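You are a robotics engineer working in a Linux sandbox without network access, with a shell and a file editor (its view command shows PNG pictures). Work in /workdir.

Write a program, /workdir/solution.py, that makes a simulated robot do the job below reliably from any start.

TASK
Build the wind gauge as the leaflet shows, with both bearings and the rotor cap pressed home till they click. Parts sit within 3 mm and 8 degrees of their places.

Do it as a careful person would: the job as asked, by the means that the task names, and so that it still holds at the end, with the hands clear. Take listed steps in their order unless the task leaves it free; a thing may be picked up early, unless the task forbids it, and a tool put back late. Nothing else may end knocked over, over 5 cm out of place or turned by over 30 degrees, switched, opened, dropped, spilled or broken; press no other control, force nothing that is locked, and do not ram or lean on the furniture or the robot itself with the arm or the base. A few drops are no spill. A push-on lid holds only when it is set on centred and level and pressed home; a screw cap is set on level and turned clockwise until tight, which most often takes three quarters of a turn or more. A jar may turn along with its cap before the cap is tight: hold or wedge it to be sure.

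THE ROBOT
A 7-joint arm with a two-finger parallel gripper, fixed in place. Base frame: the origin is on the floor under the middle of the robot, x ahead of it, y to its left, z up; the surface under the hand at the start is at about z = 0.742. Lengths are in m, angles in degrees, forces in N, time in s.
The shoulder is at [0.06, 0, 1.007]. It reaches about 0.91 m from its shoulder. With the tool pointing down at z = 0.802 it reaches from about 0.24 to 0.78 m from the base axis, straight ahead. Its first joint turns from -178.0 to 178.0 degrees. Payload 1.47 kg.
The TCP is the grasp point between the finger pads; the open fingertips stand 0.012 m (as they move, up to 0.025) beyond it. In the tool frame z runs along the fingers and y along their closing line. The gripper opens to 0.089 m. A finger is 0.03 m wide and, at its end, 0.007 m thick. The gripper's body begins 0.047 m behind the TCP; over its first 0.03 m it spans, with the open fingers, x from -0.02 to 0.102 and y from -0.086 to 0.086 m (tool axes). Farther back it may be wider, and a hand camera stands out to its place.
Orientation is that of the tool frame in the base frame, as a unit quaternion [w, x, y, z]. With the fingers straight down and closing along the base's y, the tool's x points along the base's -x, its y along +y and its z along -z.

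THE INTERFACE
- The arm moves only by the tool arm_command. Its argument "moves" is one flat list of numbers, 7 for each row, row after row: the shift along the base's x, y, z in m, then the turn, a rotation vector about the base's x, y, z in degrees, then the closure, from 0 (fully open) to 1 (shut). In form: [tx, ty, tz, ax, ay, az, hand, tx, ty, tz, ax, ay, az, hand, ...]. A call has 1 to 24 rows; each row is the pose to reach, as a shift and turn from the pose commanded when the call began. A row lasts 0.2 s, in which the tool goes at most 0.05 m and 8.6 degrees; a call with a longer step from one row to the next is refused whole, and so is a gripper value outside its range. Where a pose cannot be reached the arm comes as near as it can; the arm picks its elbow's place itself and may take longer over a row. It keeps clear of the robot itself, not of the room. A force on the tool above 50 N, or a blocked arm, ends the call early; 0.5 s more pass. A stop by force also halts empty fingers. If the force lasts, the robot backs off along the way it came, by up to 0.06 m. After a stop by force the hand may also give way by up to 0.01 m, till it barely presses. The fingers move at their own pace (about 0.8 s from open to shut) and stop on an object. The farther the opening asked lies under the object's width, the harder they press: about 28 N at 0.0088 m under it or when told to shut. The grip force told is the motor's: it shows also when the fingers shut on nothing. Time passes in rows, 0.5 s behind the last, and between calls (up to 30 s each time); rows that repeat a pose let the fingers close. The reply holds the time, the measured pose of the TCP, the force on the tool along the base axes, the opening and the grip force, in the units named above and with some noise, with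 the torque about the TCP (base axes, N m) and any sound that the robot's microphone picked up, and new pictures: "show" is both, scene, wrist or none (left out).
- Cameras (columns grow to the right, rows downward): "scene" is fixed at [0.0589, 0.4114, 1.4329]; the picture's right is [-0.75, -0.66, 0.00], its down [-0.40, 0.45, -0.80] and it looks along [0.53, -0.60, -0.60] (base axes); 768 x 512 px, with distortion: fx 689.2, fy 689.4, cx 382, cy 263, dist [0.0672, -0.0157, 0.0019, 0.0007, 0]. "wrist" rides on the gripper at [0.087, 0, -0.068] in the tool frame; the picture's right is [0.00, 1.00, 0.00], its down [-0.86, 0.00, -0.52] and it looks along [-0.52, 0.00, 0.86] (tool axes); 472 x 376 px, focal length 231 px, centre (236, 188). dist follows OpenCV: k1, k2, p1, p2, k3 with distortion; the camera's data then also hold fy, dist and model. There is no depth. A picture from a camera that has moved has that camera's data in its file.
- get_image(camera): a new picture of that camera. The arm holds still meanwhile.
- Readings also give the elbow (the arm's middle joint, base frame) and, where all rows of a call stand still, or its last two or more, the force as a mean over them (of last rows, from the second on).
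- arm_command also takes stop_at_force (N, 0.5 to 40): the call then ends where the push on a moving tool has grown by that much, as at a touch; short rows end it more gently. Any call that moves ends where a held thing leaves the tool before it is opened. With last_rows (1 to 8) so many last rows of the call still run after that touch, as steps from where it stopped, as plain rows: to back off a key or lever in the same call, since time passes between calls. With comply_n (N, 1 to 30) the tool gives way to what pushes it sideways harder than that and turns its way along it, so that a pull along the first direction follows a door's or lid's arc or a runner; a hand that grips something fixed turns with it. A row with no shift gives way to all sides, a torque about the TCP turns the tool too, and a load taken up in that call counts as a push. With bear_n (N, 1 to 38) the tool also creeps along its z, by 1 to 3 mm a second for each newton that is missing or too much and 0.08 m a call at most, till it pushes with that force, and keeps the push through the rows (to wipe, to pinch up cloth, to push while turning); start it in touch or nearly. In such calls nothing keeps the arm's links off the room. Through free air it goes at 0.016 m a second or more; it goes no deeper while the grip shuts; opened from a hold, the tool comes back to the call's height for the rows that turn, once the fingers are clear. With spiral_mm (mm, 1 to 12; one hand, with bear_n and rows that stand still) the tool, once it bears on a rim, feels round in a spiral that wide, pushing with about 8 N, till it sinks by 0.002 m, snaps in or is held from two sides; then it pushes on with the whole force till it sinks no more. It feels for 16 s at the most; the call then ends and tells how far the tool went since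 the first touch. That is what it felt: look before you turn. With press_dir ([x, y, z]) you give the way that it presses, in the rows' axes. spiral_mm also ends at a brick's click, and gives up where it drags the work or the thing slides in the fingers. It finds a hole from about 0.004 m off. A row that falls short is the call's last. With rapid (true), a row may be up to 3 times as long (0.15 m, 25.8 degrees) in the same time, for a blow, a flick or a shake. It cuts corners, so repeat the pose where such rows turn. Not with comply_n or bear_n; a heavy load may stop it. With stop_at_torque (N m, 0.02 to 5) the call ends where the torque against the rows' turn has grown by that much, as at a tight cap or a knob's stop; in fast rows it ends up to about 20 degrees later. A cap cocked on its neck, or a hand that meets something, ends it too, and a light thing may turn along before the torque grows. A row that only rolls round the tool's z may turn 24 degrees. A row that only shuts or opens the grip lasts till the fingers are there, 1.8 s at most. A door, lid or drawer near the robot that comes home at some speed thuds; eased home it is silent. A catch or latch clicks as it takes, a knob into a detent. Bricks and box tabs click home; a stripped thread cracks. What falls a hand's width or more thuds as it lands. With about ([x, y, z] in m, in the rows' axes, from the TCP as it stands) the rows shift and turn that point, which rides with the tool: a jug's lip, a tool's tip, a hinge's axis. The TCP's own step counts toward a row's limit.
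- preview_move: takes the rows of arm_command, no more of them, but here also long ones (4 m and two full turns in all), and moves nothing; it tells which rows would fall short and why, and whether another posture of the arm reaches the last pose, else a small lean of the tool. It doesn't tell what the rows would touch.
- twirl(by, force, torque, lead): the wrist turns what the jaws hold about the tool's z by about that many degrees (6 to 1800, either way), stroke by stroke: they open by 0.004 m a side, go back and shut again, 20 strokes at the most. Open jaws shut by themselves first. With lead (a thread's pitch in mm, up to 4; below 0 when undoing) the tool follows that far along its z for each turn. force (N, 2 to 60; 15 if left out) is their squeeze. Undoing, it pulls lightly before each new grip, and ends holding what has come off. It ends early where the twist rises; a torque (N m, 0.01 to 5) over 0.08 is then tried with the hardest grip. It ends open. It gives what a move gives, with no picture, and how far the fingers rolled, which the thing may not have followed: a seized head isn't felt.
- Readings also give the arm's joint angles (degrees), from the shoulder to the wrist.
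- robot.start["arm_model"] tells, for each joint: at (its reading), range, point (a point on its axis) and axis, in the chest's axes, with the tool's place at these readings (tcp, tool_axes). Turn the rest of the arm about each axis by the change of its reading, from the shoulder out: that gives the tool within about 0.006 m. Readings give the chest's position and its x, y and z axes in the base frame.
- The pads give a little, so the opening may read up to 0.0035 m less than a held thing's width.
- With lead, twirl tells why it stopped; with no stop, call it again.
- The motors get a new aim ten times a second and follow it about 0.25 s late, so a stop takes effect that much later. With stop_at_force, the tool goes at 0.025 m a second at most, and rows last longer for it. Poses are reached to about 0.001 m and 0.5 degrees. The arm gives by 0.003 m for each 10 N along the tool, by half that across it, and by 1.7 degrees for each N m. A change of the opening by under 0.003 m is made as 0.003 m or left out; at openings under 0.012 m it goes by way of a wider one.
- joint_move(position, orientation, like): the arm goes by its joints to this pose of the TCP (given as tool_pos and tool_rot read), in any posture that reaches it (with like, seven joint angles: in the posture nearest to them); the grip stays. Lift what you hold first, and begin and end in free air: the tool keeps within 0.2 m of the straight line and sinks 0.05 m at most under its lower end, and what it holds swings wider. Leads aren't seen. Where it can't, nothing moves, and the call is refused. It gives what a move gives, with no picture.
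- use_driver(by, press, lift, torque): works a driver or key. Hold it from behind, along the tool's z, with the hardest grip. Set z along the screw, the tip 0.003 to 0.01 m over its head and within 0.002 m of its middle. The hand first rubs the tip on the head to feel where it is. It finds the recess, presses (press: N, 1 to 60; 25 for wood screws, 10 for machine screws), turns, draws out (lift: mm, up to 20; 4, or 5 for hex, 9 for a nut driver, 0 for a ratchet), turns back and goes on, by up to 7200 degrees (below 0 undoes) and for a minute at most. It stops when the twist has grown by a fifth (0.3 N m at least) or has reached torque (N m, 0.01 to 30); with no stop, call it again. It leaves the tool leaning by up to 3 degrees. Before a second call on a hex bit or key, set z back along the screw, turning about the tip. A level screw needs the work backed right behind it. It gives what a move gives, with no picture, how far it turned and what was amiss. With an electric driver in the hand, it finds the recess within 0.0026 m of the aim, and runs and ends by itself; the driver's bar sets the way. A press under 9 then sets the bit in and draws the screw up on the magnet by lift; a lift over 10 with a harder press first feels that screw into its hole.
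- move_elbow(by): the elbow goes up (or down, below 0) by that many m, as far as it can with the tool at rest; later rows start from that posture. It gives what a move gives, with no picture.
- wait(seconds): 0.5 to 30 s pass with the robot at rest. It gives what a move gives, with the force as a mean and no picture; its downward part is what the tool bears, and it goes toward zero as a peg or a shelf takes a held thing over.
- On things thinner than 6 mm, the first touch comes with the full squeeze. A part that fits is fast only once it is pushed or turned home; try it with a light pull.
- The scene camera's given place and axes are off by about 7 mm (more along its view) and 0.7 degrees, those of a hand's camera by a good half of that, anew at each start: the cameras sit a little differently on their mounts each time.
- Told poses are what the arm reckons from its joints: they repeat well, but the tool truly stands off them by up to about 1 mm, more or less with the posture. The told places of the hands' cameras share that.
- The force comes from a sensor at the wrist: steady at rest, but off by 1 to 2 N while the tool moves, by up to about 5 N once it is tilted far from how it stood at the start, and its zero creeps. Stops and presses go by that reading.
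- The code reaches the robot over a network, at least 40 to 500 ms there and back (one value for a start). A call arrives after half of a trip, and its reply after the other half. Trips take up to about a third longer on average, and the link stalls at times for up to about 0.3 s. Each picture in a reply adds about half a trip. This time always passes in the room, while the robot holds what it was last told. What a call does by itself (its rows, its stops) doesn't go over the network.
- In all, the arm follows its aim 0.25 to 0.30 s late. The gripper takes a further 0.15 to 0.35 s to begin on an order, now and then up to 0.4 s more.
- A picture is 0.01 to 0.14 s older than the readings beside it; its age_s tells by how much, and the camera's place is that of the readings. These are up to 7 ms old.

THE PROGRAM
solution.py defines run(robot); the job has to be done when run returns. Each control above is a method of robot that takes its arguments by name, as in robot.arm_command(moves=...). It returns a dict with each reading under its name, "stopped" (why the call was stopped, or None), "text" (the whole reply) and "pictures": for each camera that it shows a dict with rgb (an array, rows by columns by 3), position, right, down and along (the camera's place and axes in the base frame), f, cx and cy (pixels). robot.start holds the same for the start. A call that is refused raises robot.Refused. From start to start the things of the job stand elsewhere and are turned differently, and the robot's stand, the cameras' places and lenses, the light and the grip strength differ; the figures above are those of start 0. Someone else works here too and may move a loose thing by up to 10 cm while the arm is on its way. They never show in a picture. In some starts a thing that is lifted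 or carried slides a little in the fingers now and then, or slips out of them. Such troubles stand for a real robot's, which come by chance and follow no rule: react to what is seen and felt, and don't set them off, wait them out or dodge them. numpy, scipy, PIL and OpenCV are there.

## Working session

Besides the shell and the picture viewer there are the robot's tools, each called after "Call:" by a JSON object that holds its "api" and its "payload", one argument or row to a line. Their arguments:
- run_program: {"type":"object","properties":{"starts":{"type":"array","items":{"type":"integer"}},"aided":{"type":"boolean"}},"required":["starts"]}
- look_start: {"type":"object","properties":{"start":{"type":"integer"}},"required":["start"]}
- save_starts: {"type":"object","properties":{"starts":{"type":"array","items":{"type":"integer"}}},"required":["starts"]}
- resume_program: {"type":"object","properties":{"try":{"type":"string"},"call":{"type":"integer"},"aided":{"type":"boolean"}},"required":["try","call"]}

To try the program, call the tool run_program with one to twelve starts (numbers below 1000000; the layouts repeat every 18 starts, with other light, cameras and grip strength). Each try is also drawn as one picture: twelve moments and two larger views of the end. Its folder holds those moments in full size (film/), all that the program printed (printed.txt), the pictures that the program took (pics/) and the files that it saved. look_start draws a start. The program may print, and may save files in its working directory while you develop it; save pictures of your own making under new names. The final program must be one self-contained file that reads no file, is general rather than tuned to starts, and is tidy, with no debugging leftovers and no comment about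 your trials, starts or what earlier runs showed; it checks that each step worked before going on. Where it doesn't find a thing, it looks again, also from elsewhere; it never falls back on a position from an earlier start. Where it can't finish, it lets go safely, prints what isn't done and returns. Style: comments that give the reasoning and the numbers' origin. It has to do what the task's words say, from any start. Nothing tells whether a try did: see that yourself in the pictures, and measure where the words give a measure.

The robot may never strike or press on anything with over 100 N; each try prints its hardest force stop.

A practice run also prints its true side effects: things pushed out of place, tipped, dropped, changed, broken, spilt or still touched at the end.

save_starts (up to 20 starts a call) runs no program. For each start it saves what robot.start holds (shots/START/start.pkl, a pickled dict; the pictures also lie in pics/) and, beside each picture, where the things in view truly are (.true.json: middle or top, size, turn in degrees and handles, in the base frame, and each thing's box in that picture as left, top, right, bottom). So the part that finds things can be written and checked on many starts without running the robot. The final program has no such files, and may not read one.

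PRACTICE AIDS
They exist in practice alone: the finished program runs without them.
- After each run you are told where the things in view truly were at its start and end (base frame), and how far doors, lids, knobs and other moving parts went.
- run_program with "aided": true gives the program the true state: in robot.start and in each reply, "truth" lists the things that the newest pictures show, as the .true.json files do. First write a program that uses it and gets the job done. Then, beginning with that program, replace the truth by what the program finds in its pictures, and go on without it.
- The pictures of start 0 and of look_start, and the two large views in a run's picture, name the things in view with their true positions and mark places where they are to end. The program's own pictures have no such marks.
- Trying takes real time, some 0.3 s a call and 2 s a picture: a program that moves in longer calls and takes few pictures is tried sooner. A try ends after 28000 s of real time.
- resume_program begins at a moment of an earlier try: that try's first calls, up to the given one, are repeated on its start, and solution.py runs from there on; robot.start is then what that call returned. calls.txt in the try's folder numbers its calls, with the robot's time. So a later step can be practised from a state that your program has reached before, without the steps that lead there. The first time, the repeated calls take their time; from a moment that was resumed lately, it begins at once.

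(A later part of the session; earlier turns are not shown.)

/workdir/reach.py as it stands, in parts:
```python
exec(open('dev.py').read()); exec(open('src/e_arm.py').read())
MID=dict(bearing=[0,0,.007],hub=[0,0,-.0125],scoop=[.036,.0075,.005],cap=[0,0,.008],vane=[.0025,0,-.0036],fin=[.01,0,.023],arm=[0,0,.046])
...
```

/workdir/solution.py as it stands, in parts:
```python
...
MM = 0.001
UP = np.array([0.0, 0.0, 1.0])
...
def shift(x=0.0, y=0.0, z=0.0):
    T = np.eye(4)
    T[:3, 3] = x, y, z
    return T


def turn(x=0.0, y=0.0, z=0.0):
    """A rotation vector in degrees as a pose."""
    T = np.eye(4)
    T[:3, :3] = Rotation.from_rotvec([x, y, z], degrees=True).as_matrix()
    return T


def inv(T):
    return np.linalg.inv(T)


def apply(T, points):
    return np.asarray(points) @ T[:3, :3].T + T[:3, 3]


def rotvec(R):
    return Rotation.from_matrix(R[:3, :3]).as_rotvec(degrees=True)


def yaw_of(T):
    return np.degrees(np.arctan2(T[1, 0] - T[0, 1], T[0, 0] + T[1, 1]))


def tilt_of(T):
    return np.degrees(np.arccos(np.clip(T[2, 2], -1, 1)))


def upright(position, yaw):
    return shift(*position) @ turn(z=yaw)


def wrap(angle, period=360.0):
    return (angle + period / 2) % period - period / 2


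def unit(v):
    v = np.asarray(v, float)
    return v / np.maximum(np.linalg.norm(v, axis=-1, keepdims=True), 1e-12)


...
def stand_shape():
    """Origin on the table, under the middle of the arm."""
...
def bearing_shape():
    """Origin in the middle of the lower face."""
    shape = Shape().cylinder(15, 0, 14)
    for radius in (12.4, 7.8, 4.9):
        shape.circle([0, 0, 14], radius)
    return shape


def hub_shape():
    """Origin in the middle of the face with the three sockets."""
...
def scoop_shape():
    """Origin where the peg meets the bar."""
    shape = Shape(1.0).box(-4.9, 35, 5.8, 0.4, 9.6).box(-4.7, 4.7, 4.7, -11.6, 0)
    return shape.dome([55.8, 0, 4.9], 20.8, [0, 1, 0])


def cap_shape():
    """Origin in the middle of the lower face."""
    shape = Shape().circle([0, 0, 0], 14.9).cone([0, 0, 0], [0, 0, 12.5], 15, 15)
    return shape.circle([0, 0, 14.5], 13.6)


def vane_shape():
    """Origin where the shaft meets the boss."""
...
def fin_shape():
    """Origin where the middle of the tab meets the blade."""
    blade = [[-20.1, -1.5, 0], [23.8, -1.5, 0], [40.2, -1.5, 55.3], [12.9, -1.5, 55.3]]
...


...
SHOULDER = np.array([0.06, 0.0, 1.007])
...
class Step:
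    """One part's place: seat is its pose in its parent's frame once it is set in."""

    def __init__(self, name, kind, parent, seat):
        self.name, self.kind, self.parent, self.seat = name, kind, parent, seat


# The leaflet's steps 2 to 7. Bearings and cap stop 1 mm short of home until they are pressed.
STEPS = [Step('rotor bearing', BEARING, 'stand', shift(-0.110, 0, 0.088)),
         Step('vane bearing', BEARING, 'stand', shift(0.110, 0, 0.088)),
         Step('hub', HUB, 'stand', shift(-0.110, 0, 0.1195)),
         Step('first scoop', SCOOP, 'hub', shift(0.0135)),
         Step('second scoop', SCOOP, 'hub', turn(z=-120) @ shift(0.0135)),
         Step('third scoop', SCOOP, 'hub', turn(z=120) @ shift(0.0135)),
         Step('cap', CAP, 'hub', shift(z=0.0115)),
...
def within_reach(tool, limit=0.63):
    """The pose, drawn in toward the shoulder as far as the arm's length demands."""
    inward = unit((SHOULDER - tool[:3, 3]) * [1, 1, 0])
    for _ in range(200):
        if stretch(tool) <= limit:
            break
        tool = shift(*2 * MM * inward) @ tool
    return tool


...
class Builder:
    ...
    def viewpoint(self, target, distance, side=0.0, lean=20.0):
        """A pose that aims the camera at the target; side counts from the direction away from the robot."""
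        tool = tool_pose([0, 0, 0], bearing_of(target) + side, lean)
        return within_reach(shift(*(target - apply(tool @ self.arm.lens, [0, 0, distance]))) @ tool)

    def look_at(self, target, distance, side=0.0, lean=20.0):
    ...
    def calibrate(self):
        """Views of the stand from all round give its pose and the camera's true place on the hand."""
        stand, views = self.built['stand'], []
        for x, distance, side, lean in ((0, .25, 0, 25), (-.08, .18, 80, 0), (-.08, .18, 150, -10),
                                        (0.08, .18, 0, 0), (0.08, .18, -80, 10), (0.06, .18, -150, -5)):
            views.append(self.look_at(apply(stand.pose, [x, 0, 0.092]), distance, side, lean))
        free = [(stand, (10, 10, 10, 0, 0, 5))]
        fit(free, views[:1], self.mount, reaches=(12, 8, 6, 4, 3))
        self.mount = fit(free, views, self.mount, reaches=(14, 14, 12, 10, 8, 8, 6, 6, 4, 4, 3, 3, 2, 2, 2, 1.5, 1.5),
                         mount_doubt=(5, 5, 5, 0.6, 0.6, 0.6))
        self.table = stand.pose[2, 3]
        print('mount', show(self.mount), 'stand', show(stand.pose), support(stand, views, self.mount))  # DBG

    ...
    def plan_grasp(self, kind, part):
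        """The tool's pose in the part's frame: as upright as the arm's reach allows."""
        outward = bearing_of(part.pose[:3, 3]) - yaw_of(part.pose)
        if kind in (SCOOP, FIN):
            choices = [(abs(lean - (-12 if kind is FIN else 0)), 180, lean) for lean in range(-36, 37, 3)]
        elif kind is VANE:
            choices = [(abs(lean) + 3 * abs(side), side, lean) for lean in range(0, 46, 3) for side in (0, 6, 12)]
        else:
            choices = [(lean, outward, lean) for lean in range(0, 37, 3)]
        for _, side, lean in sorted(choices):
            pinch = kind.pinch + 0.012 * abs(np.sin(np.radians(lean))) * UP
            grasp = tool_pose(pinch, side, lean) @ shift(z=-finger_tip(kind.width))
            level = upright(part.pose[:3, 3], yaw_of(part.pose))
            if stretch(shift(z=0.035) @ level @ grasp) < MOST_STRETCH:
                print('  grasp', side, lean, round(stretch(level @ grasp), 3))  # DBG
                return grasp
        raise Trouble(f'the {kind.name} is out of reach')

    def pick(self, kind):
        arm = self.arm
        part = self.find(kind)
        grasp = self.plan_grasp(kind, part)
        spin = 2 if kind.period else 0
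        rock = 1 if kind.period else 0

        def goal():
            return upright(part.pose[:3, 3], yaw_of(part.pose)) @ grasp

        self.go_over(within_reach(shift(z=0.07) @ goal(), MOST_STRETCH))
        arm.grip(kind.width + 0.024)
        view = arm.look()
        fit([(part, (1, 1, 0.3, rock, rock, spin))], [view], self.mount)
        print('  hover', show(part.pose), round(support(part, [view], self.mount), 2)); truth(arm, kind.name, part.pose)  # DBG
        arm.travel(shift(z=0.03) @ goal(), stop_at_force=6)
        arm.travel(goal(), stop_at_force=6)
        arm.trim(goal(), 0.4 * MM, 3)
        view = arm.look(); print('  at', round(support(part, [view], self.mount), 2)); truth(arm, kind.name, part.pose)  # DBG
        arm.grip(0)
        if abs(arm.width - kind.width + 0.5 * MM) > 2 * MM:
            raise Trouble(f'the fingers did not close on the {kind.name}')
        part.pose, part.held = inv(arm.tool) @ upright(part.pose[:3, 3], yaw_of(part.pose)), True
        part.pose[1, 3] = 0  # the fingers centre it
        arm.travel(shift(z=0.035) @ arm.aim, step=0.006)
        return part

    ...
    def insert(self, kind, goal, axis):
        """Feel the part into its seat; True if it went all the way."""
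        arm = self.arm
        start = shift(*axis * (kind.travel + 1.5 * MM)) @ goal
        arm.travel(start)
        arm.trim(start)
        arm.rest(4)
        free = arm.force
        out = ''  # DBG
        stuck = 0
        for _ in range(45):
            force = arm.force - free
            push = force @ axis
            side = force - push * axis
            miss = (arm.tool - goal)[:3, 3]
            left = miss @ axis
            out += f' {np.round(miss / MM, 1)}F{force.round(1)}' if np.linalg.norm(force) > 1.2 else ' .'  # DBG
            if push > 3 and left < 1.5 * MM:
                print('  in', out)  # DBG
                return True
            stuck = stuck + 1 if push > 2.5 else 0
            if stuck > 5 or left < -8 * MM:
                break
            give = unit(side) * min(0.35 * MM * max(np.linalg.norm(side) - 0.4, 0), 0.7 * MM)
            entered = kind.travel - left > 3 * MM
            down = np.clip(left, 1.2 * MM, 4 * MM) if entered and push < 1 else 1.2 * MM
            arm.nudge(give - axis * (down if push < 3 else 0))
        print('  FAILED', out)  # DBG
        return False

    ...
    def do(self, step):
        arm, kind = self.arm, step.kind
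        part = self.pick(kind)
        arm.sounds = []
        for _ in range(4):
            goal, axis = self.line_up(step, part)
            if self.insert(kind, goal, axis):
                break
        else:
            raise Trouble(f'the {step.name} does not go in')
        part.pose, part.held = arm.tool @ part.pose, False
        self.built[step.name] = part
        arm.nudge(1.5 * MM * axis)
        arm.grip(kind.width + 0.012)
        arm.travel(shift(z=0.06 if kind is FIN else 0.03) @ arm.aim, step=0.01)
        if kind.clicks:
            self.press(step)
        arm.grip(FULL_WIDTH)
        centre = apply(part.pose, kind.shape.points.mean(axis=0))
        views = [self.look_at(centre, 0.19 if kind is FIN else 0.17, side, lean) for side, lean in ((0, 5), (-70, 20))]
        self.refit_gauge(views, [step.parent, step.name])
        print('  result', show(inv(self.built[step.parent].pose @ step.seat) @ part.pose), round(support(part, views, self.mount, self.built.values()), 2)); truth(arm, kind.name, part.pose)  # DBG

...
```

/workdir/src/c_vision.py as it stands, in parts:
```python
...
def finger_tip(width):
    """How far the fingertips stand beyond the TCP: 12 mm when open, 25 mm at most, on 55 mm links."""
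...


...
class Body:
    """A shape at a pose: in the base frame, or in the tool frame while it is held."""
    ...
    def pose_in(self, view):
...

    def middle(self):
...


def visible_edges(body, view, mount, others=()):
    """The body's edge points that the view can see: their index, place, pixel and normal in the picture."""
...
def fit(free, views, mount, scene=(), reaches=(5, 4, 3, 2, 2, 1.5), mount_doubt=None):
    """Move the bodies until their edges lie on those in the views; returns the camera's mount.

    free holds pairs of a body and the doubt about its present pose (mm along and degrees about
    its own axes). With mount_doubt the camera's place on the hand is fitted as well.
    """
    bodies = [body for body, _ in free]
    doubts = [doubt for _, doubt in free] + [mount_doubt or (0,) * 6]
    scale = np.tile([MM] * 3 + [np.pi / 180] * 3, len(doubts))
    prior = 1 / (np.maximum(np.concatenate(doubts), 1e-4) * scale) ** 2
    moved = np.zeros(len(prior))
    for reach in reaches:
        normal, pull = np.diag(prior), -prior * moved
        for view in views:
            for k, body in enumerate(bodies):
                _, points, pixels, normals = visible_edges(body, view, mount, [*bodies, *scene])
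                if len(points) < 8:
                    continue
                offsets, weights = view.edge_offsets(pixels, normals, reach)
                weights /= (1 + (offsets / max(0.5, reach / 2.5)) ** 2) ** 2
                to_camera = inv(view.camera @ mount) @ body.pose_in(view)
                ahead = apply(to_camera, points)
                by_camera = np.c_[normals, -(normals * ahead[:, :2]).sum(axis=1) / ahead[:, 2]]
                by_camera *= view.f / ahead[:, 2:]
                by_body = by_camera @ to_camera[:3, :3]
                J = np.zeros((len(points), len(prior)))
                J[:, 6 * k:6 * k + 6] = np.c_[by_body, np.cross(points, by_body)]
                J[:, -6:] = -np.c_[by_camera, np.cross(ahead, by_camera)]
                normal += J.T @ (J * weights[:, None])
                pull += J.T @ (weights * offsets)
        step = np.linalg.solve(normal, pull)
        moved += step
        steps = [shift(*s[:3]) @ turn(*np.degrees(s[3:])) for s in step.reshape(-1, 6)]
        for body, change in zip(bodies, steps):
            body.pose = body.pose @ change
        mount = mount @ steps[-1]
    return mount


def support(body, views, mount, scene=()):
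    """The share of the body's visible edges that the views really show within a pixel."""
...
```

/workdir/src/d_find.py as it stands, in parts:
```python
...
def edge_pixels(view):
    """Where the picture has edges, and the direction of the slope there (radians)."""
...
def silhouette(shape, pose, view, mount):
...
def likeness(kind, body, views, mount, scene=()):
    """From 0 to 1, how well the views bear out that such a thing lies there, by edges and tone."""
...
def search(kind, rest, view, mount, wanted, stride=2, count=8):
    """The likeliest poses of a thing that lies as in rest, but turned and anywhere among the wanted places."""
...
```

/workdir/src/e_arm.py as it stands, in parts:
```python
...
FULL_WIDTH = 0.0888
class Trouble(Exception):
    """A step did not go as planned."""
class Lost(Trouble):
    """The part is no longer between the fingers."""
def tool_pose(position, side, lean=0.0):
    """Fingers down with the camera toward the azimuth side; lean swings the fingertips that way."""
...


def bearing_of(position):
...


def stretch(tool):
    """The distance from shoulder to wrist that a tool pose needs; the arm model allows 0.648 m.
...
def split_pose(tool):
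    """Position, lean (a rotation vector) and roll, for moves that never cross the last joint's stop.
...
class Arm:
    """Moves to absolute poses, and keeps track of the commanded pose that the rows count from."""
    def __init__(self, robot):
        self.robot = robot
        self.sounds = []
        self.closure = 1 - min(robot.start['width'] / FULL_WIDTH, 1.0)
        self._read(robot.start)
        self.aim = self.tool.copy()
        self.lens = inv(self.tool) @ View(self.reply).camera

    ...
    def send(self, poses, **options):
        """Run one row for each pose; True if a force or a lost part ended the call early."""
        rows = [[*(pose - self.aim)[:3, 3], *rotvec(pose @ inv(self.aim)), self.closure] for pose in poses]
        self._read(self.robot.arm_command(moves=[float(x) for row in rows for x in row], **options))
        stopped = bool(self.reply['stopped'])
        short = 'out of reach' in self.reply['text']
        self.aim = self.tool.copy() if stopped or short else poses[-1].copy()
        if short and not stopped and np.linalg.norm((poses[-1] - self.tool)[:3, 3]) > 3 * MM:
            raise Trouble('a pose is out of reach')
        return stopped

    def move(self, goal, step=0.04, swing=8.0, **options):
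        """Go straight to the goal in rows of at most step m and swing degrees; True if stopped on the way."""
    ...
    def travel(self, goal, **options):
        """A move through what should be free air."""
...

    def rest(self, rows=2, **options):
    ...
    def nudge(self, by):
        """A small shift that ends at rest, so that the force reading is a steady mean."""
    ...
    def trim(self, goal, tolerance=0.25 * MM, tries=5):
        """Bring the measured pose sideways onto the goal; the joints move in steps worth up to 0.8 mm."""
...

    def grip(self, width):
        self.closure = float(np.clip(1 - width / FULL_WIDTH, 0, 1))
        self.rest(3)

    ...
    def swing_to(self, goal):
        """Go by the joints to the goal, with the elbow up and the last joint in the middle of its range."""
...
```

View /workdir/v/a.png

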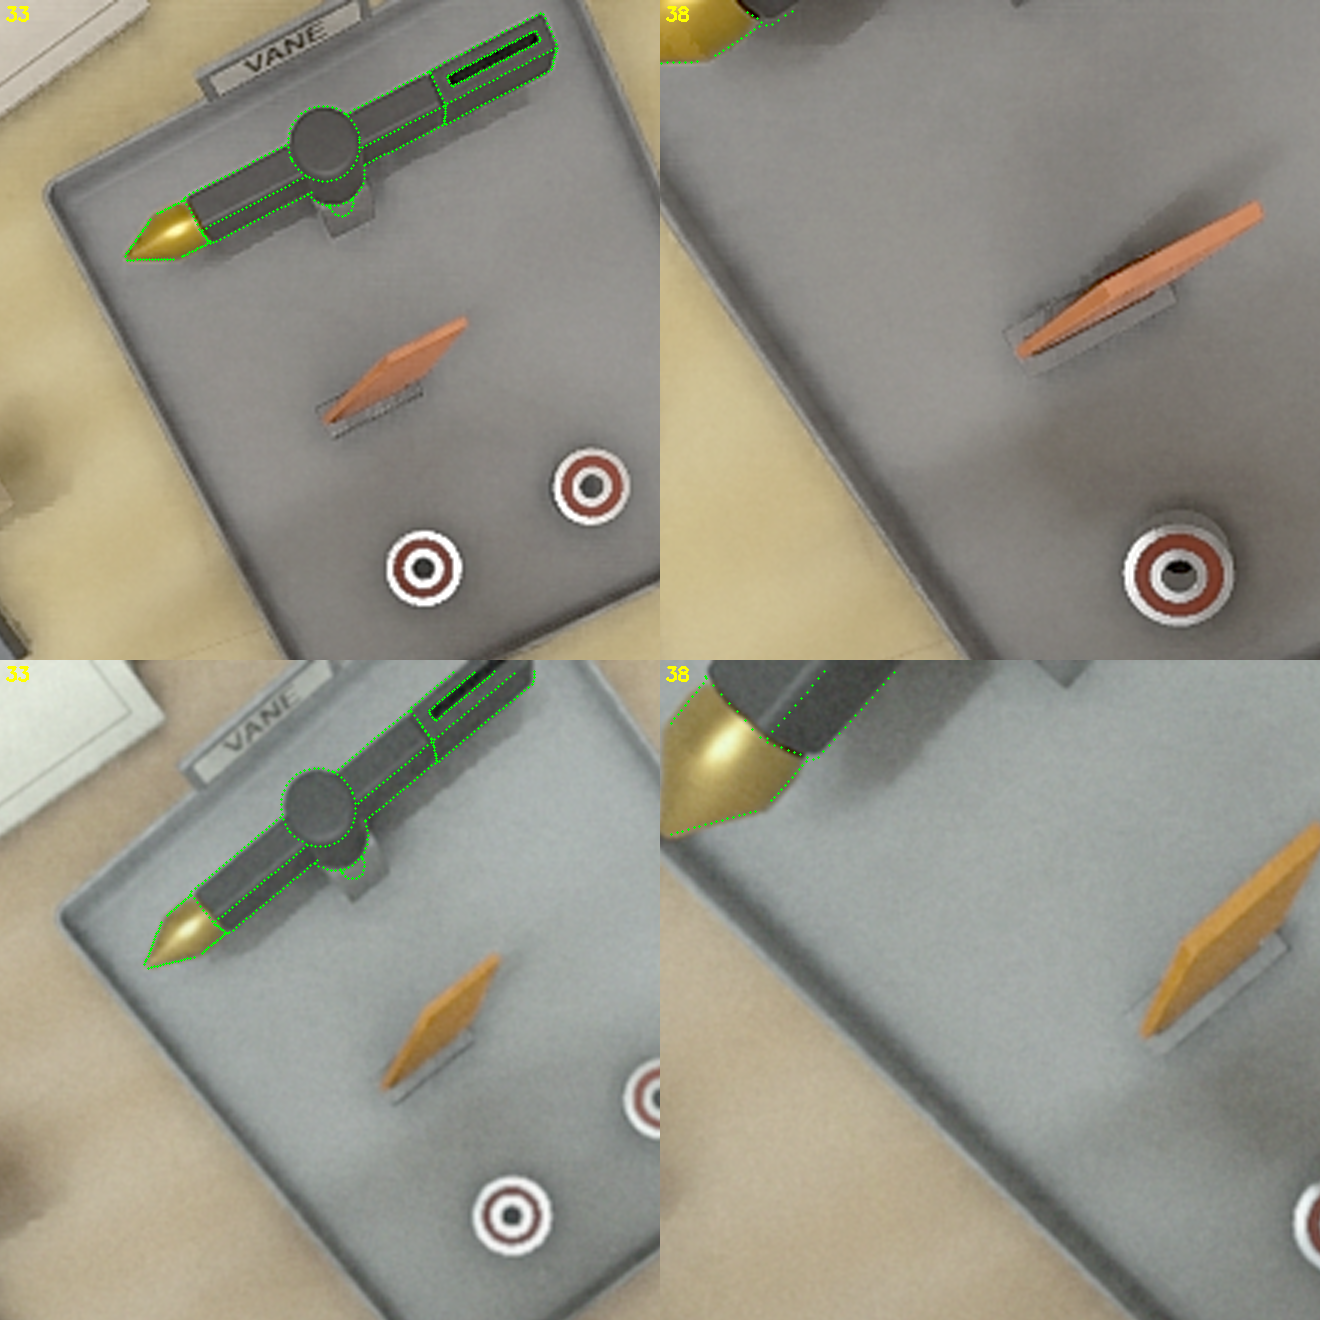

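```bash
cd /workdir && cp -r src src_old1 && python3 - <<'EOF'
s=open('src/c_vision.py').read()
s=s.replace('''    free holds pairs of a body and the doubt about its present pose (mm along and degrees about
    its own axes). With mount_doubt the camera's place on the hand is fitted as well.''','''    free holds pairs of a body and the doubt about its present pose: mm along and degrees about its
    own axes, or the tool's if it is held. With mount_doubt the camera's place on the hand is fitted too.''')
s=s.replace('''                to_camera = inv(view.camera @ mount) @ body.pose_in(view)
                ahead = apply(to_camera, points)
                by_camera''','''                frame, points = (view.tool, apply(body.pose, points)) if body.held else (body.pose, points)
                to_camera = inv(view.camera @ mount) @ frame
                ahead = apply(to_camera, points)
                by_camera''')
s=s.replace("body.pose = body.pose @ change","body.pose = change @ body.pose if body.held else body.pose @ change")
open('src/c_vision.py','w').write(s)
s=open('src/e_arm.py').read()
s=s.replace('''        self.sounds = []
''','''        self.sounds = []
        self.holding = None  # the opening at which a part was gripped
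''')
s=s.replace('''        if short and not stopped and''','''        if self.holding is not None and self.width < self.holding - min(3 * MM, self.holding / 2):
            self.holding = None
            raise Lost('the part slipped out of the fingers')
        if short and not stopped and''')
s=s.replace('''    def grip(self, width):
''','''    def grip(self, width):
        self.holding = None
''')
open('src/e_arm.py','w').write(s)
EOF
cat > src/f_job.py <<'EOF'


# ---------------------------------------------------------------- the job

MOST_STRETCH = 0.642  # leaves the elbow bent by about 16 degrees
SEEN = 0.5            # likeness from which a thing counts as seen; real ones score 0.65 to 0.95


class Kind:
    """What is known about one sort of thing; lengths are given in mm.

    spots: points that show its tone. period: the turn after which it looks the same again (0 if round).
    levels: heights over the table at which its origin may rest. width: between the fingers.
    pinch: where the fingertips end on it. travel: how far it goes into its seat.
    top: for what has to be pressed home, the height of the face to press on.
    """

    def __init__(self, name, shape, tone, spots, period, levels, width=0, pinch=(0, 0, 0), travel=0, top=0):
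        self.name, self.shape, self.tone, self.period = name, shape, tone, period
        self.spots, self.pinch = np.array(spots) * MM, np.array(pinch) * MM
        self.width, self.travel, self.top = width * MM, travel * MM, top * MM
        self.rests = [shift(z=level * MM) for level in levels]


FLOORS = (4, 0, 13)  # a tray's floor, the table, the stand's plate
STAND = Kind('stand', stand_shape(), pale, [(x, 0, 62) for x in (0, -60, -30, 30, 60)], 180, [0])
BEARING = Kind('bearing', bearing_shape(), any_colour, [(0, 0, 14)], 0, FLOORS,
               width=30, pinch=(0, 0, 6), travel=4, top=14)
HUB = Kind('hub', hub_shape(), black, [(0, 0, 0), (18, 0, -4), (-9, 16, -4), (-9, -16, -4)], 120, [52],
           width=48, pinch=(0, 0, -19), travel=25)
SCOOP = Kind('scoop', scoop_shape(), black, [(45, 6, 5), (55, 12, 5), (66, 6, 5), (30, 0, 5), (0, 0, 5)], 360, [20],
             width=12, pinch=(17, 0, 1.8), travel=11.6)
CAP = Kind('cap', cap_shape(), orange, [(0, 0, 15)], 0, FLOORS,
           width=30, pinch=(0, 0, 2.5), travel=6.5, top=16)
VANE = Kind('vane', vane_shape(), black, [(x, 0, 12) for x in (0, -40, -20, 20, 40, 60, 78)], 360, [35],
            width=24, pinch=(0, 0, 1.5), travel=25)
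FIN = Kind('fin', fin_shape(), orange, [(14, 0, 25), (-10, 0, 7), (18, 0, 7), (18, 0, 48), (32, 0, 48)], 360, [16],
           width=3, pinch=(12, 0, 10), travel=9.5)


class Step:
    """One part's place: seat is its pose in its parent's frame once it is set in."""

    def __init__(self, name, kind, parent, seat):
        self.name, self.kind, self.parent, self.seat = name, kind, parent, seat


# The leaflet's steps 2 to 7. Bearings and cap stop 1 mm short of home until they are pressed.
STEPS = [Step('rotor bearing', BEARING, 'stand', shift(-0.110, 0, 0.088)),
         Step('vane bearing', BEARING, 'stand', shift(0.110, 0, 0.088)),
         Step('hub', HUB, 'stand', shift(-0.110, 0, 0.1195)),
         Step('first scoop', SCOOP, 'hub', shift(0.0135)),
         Step('second scoop', SCOOP, 'hub', turn(z=-120) @ shift(0.0135)),
         Step('third scoop', SCOOP, 'hub', turn(z=120) @ shift(0.0135)),
         Step('cap', CAP, 'hub', shift(z=0.0115)),
         Step('vane', VANE, 'stand', shift(0.110, 0, 0.1030)),
         Step('fin', FIN, 'vane', shift(0.0623, 0, 0.0181))]

# Rounds of overview pictures, as (distance from the shoulder, azimuth) of the spot under the camera.
SWEEPS = [[(0.60, 25), (0.60, -8), (0.60, -40)],
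          [(0.66, -55), (0.66, -24), (0.66, 8), (0.66, 40)],
          [(0.42, 65), (0.42, 22), (0.42, -22), (0.42, -65)]]


def within_reach(tool, limit=0.63):
    """The pose, drawn in toward the shoulder as far as the arm's length demands."""
    inward = unit((SHOULDER - tool[:3, 3]) * [1, 1, 0])
    for _ in range(200):
        if stretch(tool) <= limit:
            break
        tool = shift(*2 * MM * inward) @ tool
    return tool


def at_height(tool, z):
    return shift(z=z - tool[2, 3]) @ tool


def level(pose):
    return upright(pose[:3, 3], yaw_of(pose))


def around(place, radius):
    return lambda places: np.linalg.norm((places - place)[:, :2], axis=1) < radius


class Builder:
    def __init__(self, robot):
        self.arm = Arm(robot)
        self.mount = np.eye(4)  # the hand camera's true pose in the frame of its told one
        self.table = 0.742      # the task's figure, until the stand has been measured
        self.built = {}         # the stand and the parts on it, by name
        self.overviews = []
        self.places = {}        # for each kind, where to look first

    # ---- getting about

    def safe_height(self):
        """The TCP's height at which the fingers, and a shaft hanging from them, pass over the gauge."""
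        tops = [apply(body.pose, body.shape.points)[:, 2].max() for body in self.built.values()]
        return max([self.table + 0.14, *tops]) + (0.05 if self.arm.holding is None else 0.08)

    def go_over(self, goal):
        """Rise, cross at a safe height and come down to the goal."""
        arm, height = self.arm, self.safe_height()
        swing = np.linalg.norm(rotvec(goal @ inv(arm.aim)))
        if np.linalg.norm((goal - arm.aim)[:2, 3]) > 0.04 or swing > 20:
            for pose in (arm.aim, goal):
                if pose[2, 3] < height - 5 * MM:
                    arm.travel(within_reach(at_height(pose, height), MOST_STRETCH))
        arm.travel(goal)

    def viewpoint(self, target, distance, side=0.0, lean=31.0):
        """A pose that aims the camera at the target; side counts from the direction away from the robot.

        The camera is tipped by 31 degrees on the hand, so with that lean it looks straight down.
        """
        tool = tool_pose([0, 0, 0], bearing_of(target) + side, lean)
        return within_reach(shift(*(target - apply(tool @ self.arm.lens, [0, 0, distance]))) @ tool)

    def look_at(self, target, distance, side=0.0, lean=31.0):
        self.go_over(self.viewpoint(target, distance, side, lean))
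        return self.arm.look()

    def look_twice(self, place):
        """Two views from either side of a place, so that heights show and nothing is seen only edge-on."""
        frame = upright([*place[:2], self.table], bearing_of(place))
        height = self.safe_height() - self.table + 0.105
        return [self.look_at(apply(frame, [-0.09, y, 0]), height) for y in (0.08, -0.08)]

    def spot_on_table(self, distance, azimuth):
        return apply(upright([*SHOULDER[:2], self.table], azimuth), [distance, 0, 0])

    def survey(self, sweep):
        self.overviews = [self.look_at(self.spot_on_table(*spot), 0.42, lean=28) for spot in sweep]

    # ---- the stand

    def find_stand(self):
        self.arm.grip(FULL_WIDTH)
        self.arm.swing_to(self.viewpoint(self.spot_on_table(*SWEEPS[0][0]), 0.42, lean=28))
        for sweep in SWEEPS:
            self.survey(sweep)
            found = []
            for view in self.overviews:  # one by one, since they do not agree before the camera is calibrated
                for pose in search(STAND, shift(z=self.table), view, self.mount, around(SHOULDER, 0.9), 3, 3):
                    stand = Body(STAND.shape, pose)
                    fit([(stand, (8, 8, 15, 0, 0, 4))], [view], self.mount, reaches=(6, 5, 4, 3, 3, 2, 2))
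                    shown = len(visible_edges(stand, view, self.mount)[0]) / len(STAND.shape.points)
                    found.append((support(stand, [view], self.mount) * min(shown / 0.4, 1), stand))
            print('stand', [round(s, 2) for s, _ in found])  # DBG
            for score, stand in sorted(found, key=lambda pair: -pair[0])[:1]:
                # The SPEED end is the left one for someone who faces the leaflet from the robot's side.
                if wrap(yaw_of(stand.pose) - bearing_of(stand.pose[:3, 3])) > 0:
                    stand.pose = stand.pose @ turn(z=180)
                if score > SEEN and self.calibrate(stand):
                    return
        raise Trouble('the stand was not found')

    def calibrate(self, stand):
        """Views of the stand from all round give its pose and the camera's true place on the hand."""
        views = [self.look_at(apply(stand.pose, [x, 0, 0.092]), distance, side, lean)
                 for x, distance, side, lean in ((0, 0.25, 0, 25), (-0.08, 0.18, 80, 0), (-0.08, 0.18, 150, -10),
                                                 (0.08, 0.18, 0, 0), (0.08, 0.18, -80, 10), (0.06, 0.18, -150, -5))]
        free = [(stand, (10, 10, 10, 0, 0, 5))]
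        fit(free, views[:1], self.mount, reaches=(12, 8, 6, 4, 3))
        mount = fit(free, views, self.mount, reaches=(14, 14, 12, 10, 8, 8, 6, 6, 4, 4, 3, 3, 2, 2, 2, 1.5, 1.5),
                    mount_doubt=(5, 5, 5, 0.6, 0.6, 0.6))
        print('mount', show(mount), 'stand', show(stand.pose), [round(support(stand, [v], mount), 2) for v in views]); truth(self.arm, 'arm', stand.pose)  # DBG
        if min(support(stand, [view], mount) for view in views) < 0.35:
            return False
        self.mount, self.table, self.built['stand'] = mount, stand.pose[2, 3], stand
        return True

    def move_gauge(self, pose):
        """Note a new pose of the stand, which carries along all that is built on it."""
        change = pose @ inv(self.built['stand'].pose)
        for body in self.built.values():
            body.pose = change @ body.pose

    def refit_gauge(self, views, names=(), extra=()):
        """Measure the stand anew and then the named parts on it; False if the stand is not where it was."""
        stand = Body(STAND.shape, self.built['stand'].pose)
        scene = [stand, *extra, *(body for name, body in self.built.items() if name != 'stand')]
        fit([(stand, (3, 3, 0.3, 0, 0, 2))], views, self.mount, scene)
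        print('   gauge', round(support(stand, views[-1:], self.mount, scene), 2), end='')  # DBG
        if support(stand, views[-1:], self.mount, scene) < 0.35:
            return False
        self.move_gauge(stand.pose)
        for name in names:
            if name != 'stand':
                fit([(self.built[name], (1.5, 1.5, 0.3, 2, 2, 5))], views, self.mount, scene)
        return True

    def find_gauge_again(self):
        place = self.built['stand'].pose[:3, 3]
        for score, stand in self.locate(STAND, self.look_twice(place), around(place, 0.2))[:1]:
            if score > 0.4:
                flipped = abs(yaw_of(stand.pose @ inv(self.built['stand'].pose))) > 90
                return self.move_gauge(level(stand.pose) @ turn(z=180 * flipped))
        raise Trouble('the stand is no longer to be seen')

    # ---- taking a part

    def locate(self, kind, views, wanted):
        rests = [shift(z=self.table) @ rest for rest in kind.rests]
        return locate(kind, rests, views, self.mount, wanted, () if kind is STAND else self.built.values())

    def find(self, kind):
        """A loose part of that kind and the views that show it: first where one was seen, then all over."""
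        for sweep in (None, *SWEEPS):
            if sweep:
                self.survey(sweep)
            if sweep or kind not in self.places:
                found = self.locate(kind, self.overviews, around(SHOULDER, 0.92))[:4]
                print('  places', [round(s, 2) for s, _ in found])  # DBG
                # Of like parts the farthest comes first: it needs a lean that only the first seats allow.
                order = [(score < 0.8 * found[0][0], -np.hypot(*body.middle()[:2]), tuple(body.middle()))
                         for score, body in found if score > 0.35]
                self.places[kind] = [np.array(place) for _, _, place in sorted(order)]
            while self.places[kind]:
                place = self.places[kind].pop(0)
                views = self.look_twice(place)
                found = self.locate(kind, views, around(place, 0.16))
                print('  found', [round(s, 2) for s, _ in found[:5]], end='')  # DBG
                parts = [body for score, body in found if score > max(SEEN, 0.85 * found[0][0])]
                if parts:
                    return min(parts, key=lambda body: np.linalg.norm(body.middle() - place)), views
        raise Trouble(f'no loose {kind.name} was found')

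    def clutter(self, part, views):
        """For each side of a round part, the share of edges in the pictures where the fingers would go."""
        footprint = np.array([(x, y, 4) for x in range(-18, 19, 2) for y in range(-60, 61, 2) if abs(y) > 22]) * MM
        weights = np.where(np.abs(footprint[:, 1]) < 0.034, 3, 1)
        shares = dict.fromkeys(range(-90, 91, 15), 0.0)
        for view in views:
            edges = cv2.blur(edge_pixels(view)[0].astype(np.float32), (3, 3))
            edges[cv2.dilate(silhouette(part.shape, part.pose, view, self.mount), np.ones((7, 7))) > 0] = 0
            for side in shares:
                frame = upright(part.pose[:3, 3], bearing_of(part.pose[:3, 3]) + side)
                pixels = view.pixels(apply(inv(view.camera @ self.mount) @ frame, footprint))
                shares[side] += np.average(map_coordinates(edges, pixels.T[::-1], order=1), weights=weights)
        return shares

    def seated(self, step, held):
        """The tool's pose with the part, held as given, in its seat; and the way out of the seat."""
        seat = self.built[step.parent].pose @ step.seat
        spare = bearing_of(seat[:3, 3]) - split_pose(seat @ inv(held))[5]  # the turn that would face the camera outward
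        if step.kind.period:
            spare -= wrap(spare, step.kind.period)
        return seat @ turn(z=spare) @ inv(held), seat[:3, 2]

    def plan_grasp(self, step, part, views):
        """The tool's pose in the part's frame: as upright as the arm's reach allows, here and at the seat."""
        kind = step.kind
        if kind in (SCOOP, FIN):
            choices = [(abs(lean + 12 * (kind is FIN)), 180, lean) for lean in range(-39, 40, 3)]
        elif kind is VANE:  # the pads can turn by 18 degrees on the boss before they meet the bar
            choices = [(lean + 2 * side, side, lean) for lean in range(0, 52, 3) for side in (0, 6, 12, 15, 18)]
        else:
            outward = bearing_of(part.pose[:3, 3]) - yaw_of(part.pose)
            shares = {0: 0} if kind is HUB else self.clutter(part, views)
            choices = [(lean + abs(side) / 10 + 300 * share, outward + side, lean)
                       for side, share in shares.items() for lean in range(0, 43, 3)]
            print('  clutter', np.round(list(shares.values()), 2), 'outward', round(outward), end='')  # DBG
        for _, side, lean in sorted(choices):
            # A leaning pad's corner dips, and on the vane's boss that corner has to stay near the middle.
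            dip = 0.013 * abs(np.sin(np.radians(lean)))
            pinch = kind.pinch + apply(turn(z=side), [dip * (kind is VANE), 0, dip])
            grasp = tool_pose(pinch, side, lean) @ shift(z=-finger_tip(kind.width))
            ends = level(part.pose) @ grasp, self.seated(step, inv(grasp))[0]
            if all(stretch(shift(z=z) @ tool) < MOST_STRETCH for tool in ends for z in (0, 0.04)):
                print('  grasp', round(side), lean, [round(stretch(e), 3) for e in ends])  # DBG
                return grasp
        raise Trouble(f'the {kind.name} is out of reach')

    def pick(self, step):
        """Take a part for this step and lift it out of its holder; returns it as a held body."""
        arm, kind = self.arm, step.kind
        part, views = self.find(kind)
        truth(arm, kind.name, part.pose)  # DBG
        self.places[kind].insert(0, part.middle())
        grasp = self.plan_grasp(step, part, views)
        self.go_over(within_reach(shift(z=0.07) @ level(part.pose) @ grasp, MOST_STRETCH))
        arm.grip(kind.width + 0.018)
        for heights in ((0.03, 0), (0,)):  # it may be moved until the last moment, so look before each move
            view = arm.look()
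            fit([(part, (1.5, 1.5, 0.3, *np.multiply((1, 1, 2), kind.period > 0)))], [view], self.mount)
            print('  near', round(likeness(kind, part, [view], self.mount), 2), end=''); truth(arm, kind.name, part.pose)  # DBG
            if likeness(kind, part, [view], self.mount) < 0.3:
                raise Trouble(f'the {kind.name} is not where it was')
            for height in heights:
                arm.travel(shift(z=height) @ level(part.pose) @ grasp, stop_at_force=6)
        arm.trim(level(part.pose) @ grasp, 0.4 * MM, 3)
        arm.grip(0)
        if abs(arm.width - kind.width + 0.5 * MM) > 2 * MM:
            raise Trouble(f'the fingers did not close on the {kind.name}')
        arm.holding, self.taken_at = arm.width, arm.aim
        part.pose, part.held = inv(arm.tool) @ level(part.pose), True
        part.pose[1, 3] = 0  # the fingers centre it
        inhand(self, kind, part, arm.look(), 'grip')  # DBG
        arm.travel(shift(z=0.04) @ arm.aim, step=0.006)
        inhand(self, kind, part, arm.look(), 'lift')  # DBG
        return part

    # ---- setting it in

    def line_up(self, step, part):
        """Hover over the seat, measuring part and seat in the same pictures; False if the seat has gone."""
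        arm, kind, views = self.arm, step.kind, []
        for gap in (0.02, 0.004):
            goal, axis = self.seated(step, part.pose)
            self.go_over(shift(*axis * (kind.travel + gap)) @ goal)
            views.append(arm.look())
            if not self.refit_gauge(views, [step.parent], [part]):
                return False
            inhand(self, kind, part, views[-1], 'over')  # DBG
            fit([(part, (1, 1, 0.3, 0.5, 0.5, 1 if kind.period else 0))], views, self.mount, self.built.values())
            print('   held', round(support(part, views[-1:], self.mount), 2), 'par', round(support(self.built[step.parent], views[-1:], self.mount, [part, *self.built.values()]), 2), end=''); truth(arm, kind.name, arm.tool @ part.pose)  # DBG
        return True

    def insert(self, kind, goal, axis):
        """Feel the part into its seat; True if it went all the way."""
        arm = self.arm
        start = shift(*axis * (kind.travel + 1.5 * MM)) @ goal
        arm.travel(start)
        arm.trim(start)
        arm.rest(4)
        free = arm.force
        out = ''  # DBG
        stuck = 0
        for _ in range(45):
            force = arm.force - free
            push = force @ axis
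            side = force - push * axis
            miss = (arm.tool - goal)[:3, 3]
            left = miss @ axis
            out += f' {np.round(miss / MM, 1)}F{force.round(1)}' if np.linalg.norm(force) > 1.2 else ' .'  # DBG
            if push > 3 and left < 1.5 * MM:
                print('  in', out)  # DBG
                return True
            stuck = stuck + 1 if push > 2.5 else 0
            if stuck > 5 or left < -8 * MM:
                break
            give = unit(side) * min(0.35 * MM * max(np.linalg.norm(side) - 0.4, 0), 0.7 * MM)
            entered = kind.travel - left > 3 * MM
            down = np.clip(left, 1.2 * MM, 4 * MM) if entered and push < 1 else 1.2 * MM
            arm.nudge(give - axis * (down if push < 3 else 0))
        print('  FAILED', out)  # DBG
        return False

    def place(self, step, part):
        arm, kind = self.arm, step.kind
        for _ in range(5):
            if not self.line_up(step, part):
                self.find_gauge_again()
            elif self.insert(kind, *self.seated(step, part.pose)):
                break
        else:
            raise Trouble(f'the {step.name} does not go in')
        arm.nudge(1.5 * MM * UP)
        arm.grip(kind.width + 0.012)
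        arm.travel(shift(z=0.06 if kind is FIN else 0.03) @ arm.aim, step=0.01)

    def inspect(self, step):
        """Look whether the step's part sits in its seat, and note it as built if so."""
        self.arm.grip(FULL_WIDTH)
        self.built.pop(step.name, None)
        for _ in range(2):
            part = Body(step.kind.shape, self.built[step.parent].pose @ step.seat)
            views = [self.look_at(part.middle(), 0.19, side, lean) for side, lean in ((-60, 20), (0, 5))]
            if self.refit_gauge(views, [step.parent], [part]):
                break
            self.find_gauge_again()
        part.pose = seat = self.built[step.parent].pose @ step.seat
        fit([(part, (2, 2, 1, 3, 3, 5 if step.kind.period else 0))], views, self.mount, self.built.values())
        off = inv(seat) @ part.pose
        score = likeness(step.kind, part, views, self.mount, self.built.values())
        print('  result', show(off), round(score, 2), end=''); truth(self.arm, step.kind.name, part.pose)  # DBG
        if score > 0.4 and np.linalg.norm(off[:3, 3]) < 3 * MM and tilt_of(off) < 8:
            self.built[step.name] = part
        return step.name in self.built

    def press(self, step):
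        """Push a bearing or the cap home with the shut fingertips; True once it has clicked."""
        arm = self.arm
        top = apply(self.built[step.name].pose, step.kind.top * UP)
        start = tool_pose(top + (finger_tip(0) + 2 * MM) * UP, bearing_of(top))
        inward = unit((SHOULDER - top) * [1, 1, 0])
        arm.grip(0)
        self.go_over(shift(z=0.03) @ start)
        arm.travel(start, step=0.01)
        arm.rest(3)
        free = arm.force
        arm.nudge(-3 * MM * UP)
        for _ in range(20):
            force = arm.force - free
            if 'snap' in ' '.join(arm.sounds) or force[2] > 41:
                break
            arm.nudge(0.15 * MM * force * [1, 1, 0] + 3 * MM * (0.2 * inward - UP))
        print('  press', force.round(0), arm.sounds, ((arm.tool - start)[:3, 3] / MM).round(1))  # DBG
        arm.travel(start, step=0.005)
        arm.travel(shift(z=0.03) @ start)
        return 'snap' in ' '.join(arm.sounds)

    def let_go(self):
        """Put down what is held where it came from, and take the hand up."""
        arm = self.arm
        if arm.holding is not None:
            width = arm.holding
            arm.move(shift(z=0.04) @ arm.aim, step=0.006)
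            self.go_over(shift(z=0.04) @ self.taken_at)
            arm.move(self.taken_at, step=0.003, stop_at_force=4)
            arm.grip(width + 0.012)
        elif arm.closure == 1:
            arm.grip(arm.width + 0.012)
        arm.move(within_reach(at_height(arm.aim, max(self.safe_height(), arm.aim[2, 3])), MOST_STRETCH), step=0.02)
        arm.grip(FULL_WIDTH)

    def do(self, step):
        arm = self.arm
        for _ in range(4):
            arm.sounds = []
            try:
                self.place(step, self.pick(step))
                if self.inspect(step):
                    break
                print(f'The {step.name} does not sit in its place.')
            except Lost as trouble:
                print(f'{step.name}: {trouble}.')
                dump(self)  # DBG
                self.places[step.kind].insert(0, arm.tool[:3, 3])
                self.let_go()
                if self.inspect(step):
                    break
            except Trouble as trouble:
                print(f'{step.name}: {trouble}.')
                dump(self)  # DBG
                if 'was found' in str(trouble): raise  # DBG
                self.let_go()
        else:
            raise Trouble(f'the {step.name} could not be set in')
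        self.places[step.kind].pop(0)
        if step.kind.top and not any(self.press(step) for _ in range(2)):
            raise Trouble(f'the {step.name} does not click home')
        arm.grip(FULL_WIDTH)

    def build(self):
        self.find_stand()
        for step in STEPS:
            print('==', step.name, self.arm.reply['clock'])  # DBG
            self.do(step)
EOF
cat > src/x_dbg.py <<'EOF'


import pickle
np.set_printoptions(suppress=True,linewidth=200,legacy='1.25')
def show(T): return f'{np.round(T[:3,3]*1000,1)}{np.round(rotvec(T),1)}'
MID=dict(bearing=[0,0,.007],hub=[0,0,-.0125],scoop=[.036,.0075,.005],cap=[0,0,.008],vane=[.0025,0,-.0036],fin=[.01,0,.023],arm=[0,0,.046])
def things(a,name): return [t for t in a.reply.get('truth',[]) if t['name'].endswith(name)]
def truth(a,name,pose):
    c=apply(pose,MID[name]); ts=things(a,name)
    if ts:
        t=min(ts,key=lambda t:np.linalg.norm(c-t['centre'])); print('  T tilt',t['tilt'],'err',((c-t['centre'])*1000).round(1),round(wrap(yaw_of(pose)-t['yaw'],dict(hub=120,cap=.01,bearing=.01).get(name,360)),1))
    else: print()
def inhand(b,kind,part,view,tag):
    p=Body(part.shape,part.pose.copy(),True)
    LOG[-1].update(kind=kind.name,held=part.pose.copy(),what=tag)
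    fit([(p,(4,.5,4,.5,8,1 if kind.period else 0))],[view],b.mount,reaches=(8,6,5,4,3,2,2,1.5))
    print('   ',tag,((p.middle()-part.middle())*1000).round(1),rotvec(p.pose@inv(part.pose)).round(1),round(support(p,[view],b.mount),2),b.arm.width,end=''); truth(b.arm,kind.name,b.arm.tool@part.pose)
def dump(b):
    b.arm.rest(5); b.arm.look()
    for t in b.arm.reply.get('truth',[]):
        if any(t['name'].endswith(n) for n in [*MID,'tray']): print('      D',t['name'],t['centre'],t.get('yaw'),t.get('tilt'))
LOG=[]; B=[]
_look=Arm.look
def look(self):
    import sys
    v=_look(self); f=sys._getframe(1); v.n=len(LOG); names=[]
    while f and len(names)<5: names.append(f.f_code.co_name); f=f.f_back
    LOG.append(dict(tag='<'.join(n for n in names if n[0]!='<'),width=self.width,tool=self.tool,clock=self.reply['clock'],truth=self.reply.get('truth'),cam=v.camera[:3,3].copy(),built={k:x.pose.copy() for k,x in B[0].built.items()}))
    return v
Arm.look=look
_read=Arm._read
def read(self,r):
    _read(self,r)
    if r.get('heard') and r['heard']!='snap' or r['stopped'] or 'out of reach' in r['text']:
        print('  !!',r['clock'],r['tool_pos'],r['width'],r.get('heard'),r['stopped'],[l for l in r['text'].split('\n') if 'out of reach' in l])
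Arm._read=read
def run(robot):
    b=Builder(robot); B.append(b)
    try: b.build(); print('DONE',b.arm.reply['clock'])
    except Trouble as e: print('TROUBLE',e)
    except Exception:
        import traceback; print('CRASH',traceback.format_exc())
    pickle.dump((LOG,b.mount),open('log.pkl','wb'))
    print('.\n'*3+'-'*3000)
EOF
cat src/[a-fx]_*.py > solution.py && python3 -c "import solution" && python3 -m pyflakes solution.py 2>&1 | head
```

```text
python3.13: No module named pyflakes
```

Call:
{"api": "run_program", "payload": {
  "starts": [158,7],
  "aided": true
}}

```text
start 158: the program ran to its end; ended at 1090 s after 604 calls; force stops 0; side effects: none; picture: runs/014_start158/film.png
truly, at the start (base frame, m): wind gauge arm middle [0.687, -0.178, 0.777], turned -95.0 degrees; rotor hub middle [0.743, 0.189, 0.77], turned -95.0 degrees; wind scoop middle [0.768, 0.096, 0.756], turned -95.0 degrees; wind scoop middle [0.693, 0.102, 0.756], turned -95.0 degrees; wind scoop middle [0.618, 0.108, 0.756], turned -95.0 degrees; wind vane middle [0.686, -0.503, 0.763], turned -111.0 degrees; tail fin middle [0.623, -0.459, 0.77], turned -112.0 degrees; sealed bearing middle [0.565, -0.415, 0.742], turned -112.0 degrees; sealed bearing middle [0.538, -0.485, 0.742], turned -112.0 degrees; rotor cap middle [0.643, 0.197, 0.743], turned -95.0 degrees
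truly, at the end (base frame, m): wind gauge arm middle [0.686, -0.178, 0.777], turned -95.0 degrees; rotor hub middle [0.696, -0.068, 0.837], turned -92.0 degrees; wind scoop middle [0.702, -0.119, 0.854], turned -92.0 degrees; wind scoop middle [0.65, -0.048, 0.854], turned 148.0 degrees; wind scoop middle [0.737, -0.038, 0.854], turned 28.0 degrees; wind vane middle [0.675, -0.29, 0.83], turned -97.0 degrees; tail fin middle [0.623, -0.459, 0.77], turned -112.0 degrees; rotor cap middle [0.696, -0.068, 0.868], turned -174.0 degrees; vane parts tray middle [0.621, -0.48, 0.748], turned -112.0 degrees; wind gauge leaflet middle [0.91, -0.239, 0.863], turned -96.0 degrees
--------------------------------------------------------------------------------------------------------------------------------------------------------------------------------------------------------------------------------------------------------------------------------------------------------------------------------------------------------------------------------------------------------------------------------------------------------------------------------------------------------------------------------------------------------------------------------------------------------------------------------------------------------------------------------------------------------------------------------------------------------------------------------------------------------------------------------------------------------------------------------------------------------------------------------------------------------------------------------------------------------------------------------------------------------------------------------------------------------------------------------------------------------------------------------------------------------------------------------------------------------------------------------------------------------------------------------------------------------------------------------------------------------------------------------------------------------------------------------------------------------------------------------------------------------------------------------------------------------------------------------------------------------------------------------------------------------------------------------------------------------------------------------------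-------------------------------------------------------------------------------------------------------------------------------------------------------------------------------------------------------------------------------------------------------------------------------------------------------------------------------------------------------------------------------------------------------------------------------------------------------------------------------------------------------------------------------------------------------------------------------------------------------------------------------------------------------------------------------------------------------------------------------------------------------------------------------------------------------------

start 7: the program ran to its end; ended at 960 s after 523 calls; force stops 0; side effects: none; picture: runs/014_start7/film.png
truly, at the start (base frame, m): wind gauge arm middle [0.653, -0.196, 0.777], turned -93.0 degrees; rotor hub middle [0.697, 0.173, 0.771], turned -93.0 degrees; wind scoop middle [0.725, 0.08, 0.756], turned -93.0 degrees; wind scoop middle [0.65, 0.084, 0.756], turned -93.0 degrees; wind scoop middle [0.575, 0.088, 0.756], turned -93.0 degrees; wind vane middle [0.682, -0.529, 0.763], turned -104.0 degrees; tail fin middle [0.614, -0.494, 0.771], turned -104.0 degrees; sealed bearing middle [0.551, -0.458, 0.742], turned -104.0 degrees; sealed bearing middle [0.532, -0.531, 0.742], turned -104.0 degrees; rotor cap middle [0.597, 0.178, 0.743], turned -93.0 degrees; vane parts tray middle [0.614, -0.515, 0.748], turned -104.0 degrees
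truly, at the end (base frame, m): wind gauge arm middle [0.653, -0.196, 0.777], turned -93.0 degrees; rotor hub middle [0.659, -0.086, 0.838], turned -93.0 degrees; wind scoop middle [0.663, -0.136, 0.854], turned -93.0 degrees; wind scoop middle [0.613, -0.065, 0.854], turned 147.0 degrees; wind scoop middle [0.7, -0.056, 0.854], turned 27.0 degrees; wind vane middle [0.647, -0.308, 0.83], turned -94.0 degrees; tail fin middle [0.614, -0.494, 0.771], turned -104.0 degrees; sealed bearing middle [0.648, -0.305, 0.825], turned -98.0 degrees; rotor cap middle [0.659, -0.086, 0.869], turned -178.0 degrees; vane parts tray middle [0.614, -0.515, 0.748], turned -104.0 degrees; wind gauge leaflet middle [0.88, -0.271, 0.864], turned -92.0 degrees
----------------------------------------------------------------------------------------------------------------------------------------------------------------------------------------------------------------------------------------------------------------------------------------------------------------------------------------------------------------------------------------------------------------------------------------------------------------------------------------------------------------------------------------------------------------------------------------------------------------------------------------------------------------------------------------------------------------------------------------------------------------------------------------------------------------------------------------------------------------------------------------------------------------------------------------------------------------------------------------------------------------------------------------------------------------------------------------------------------------------------------------------------------------------------------------------------------------------------------------------------------------------------------------------------------------------------------------------------------------------------------------------------------------------------------------------------------------------------------------------------------------------------------------------------------------------------------------------------------------------------------------------------------------------------------------------------------------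-----------------------------------------------------------------------------------------------------------------------------------------------------------------------------------------------------------------------------------------------------------------------------------------------------------------------------------------------------------------------------------------------------------------------------------------------------------------------------------------------------------------------------------------------------------------------------------------------------------------------------------------------------------------------------------------------------------------------------------------------------------------------------------------------------------------------------------------------------------------------------------
```

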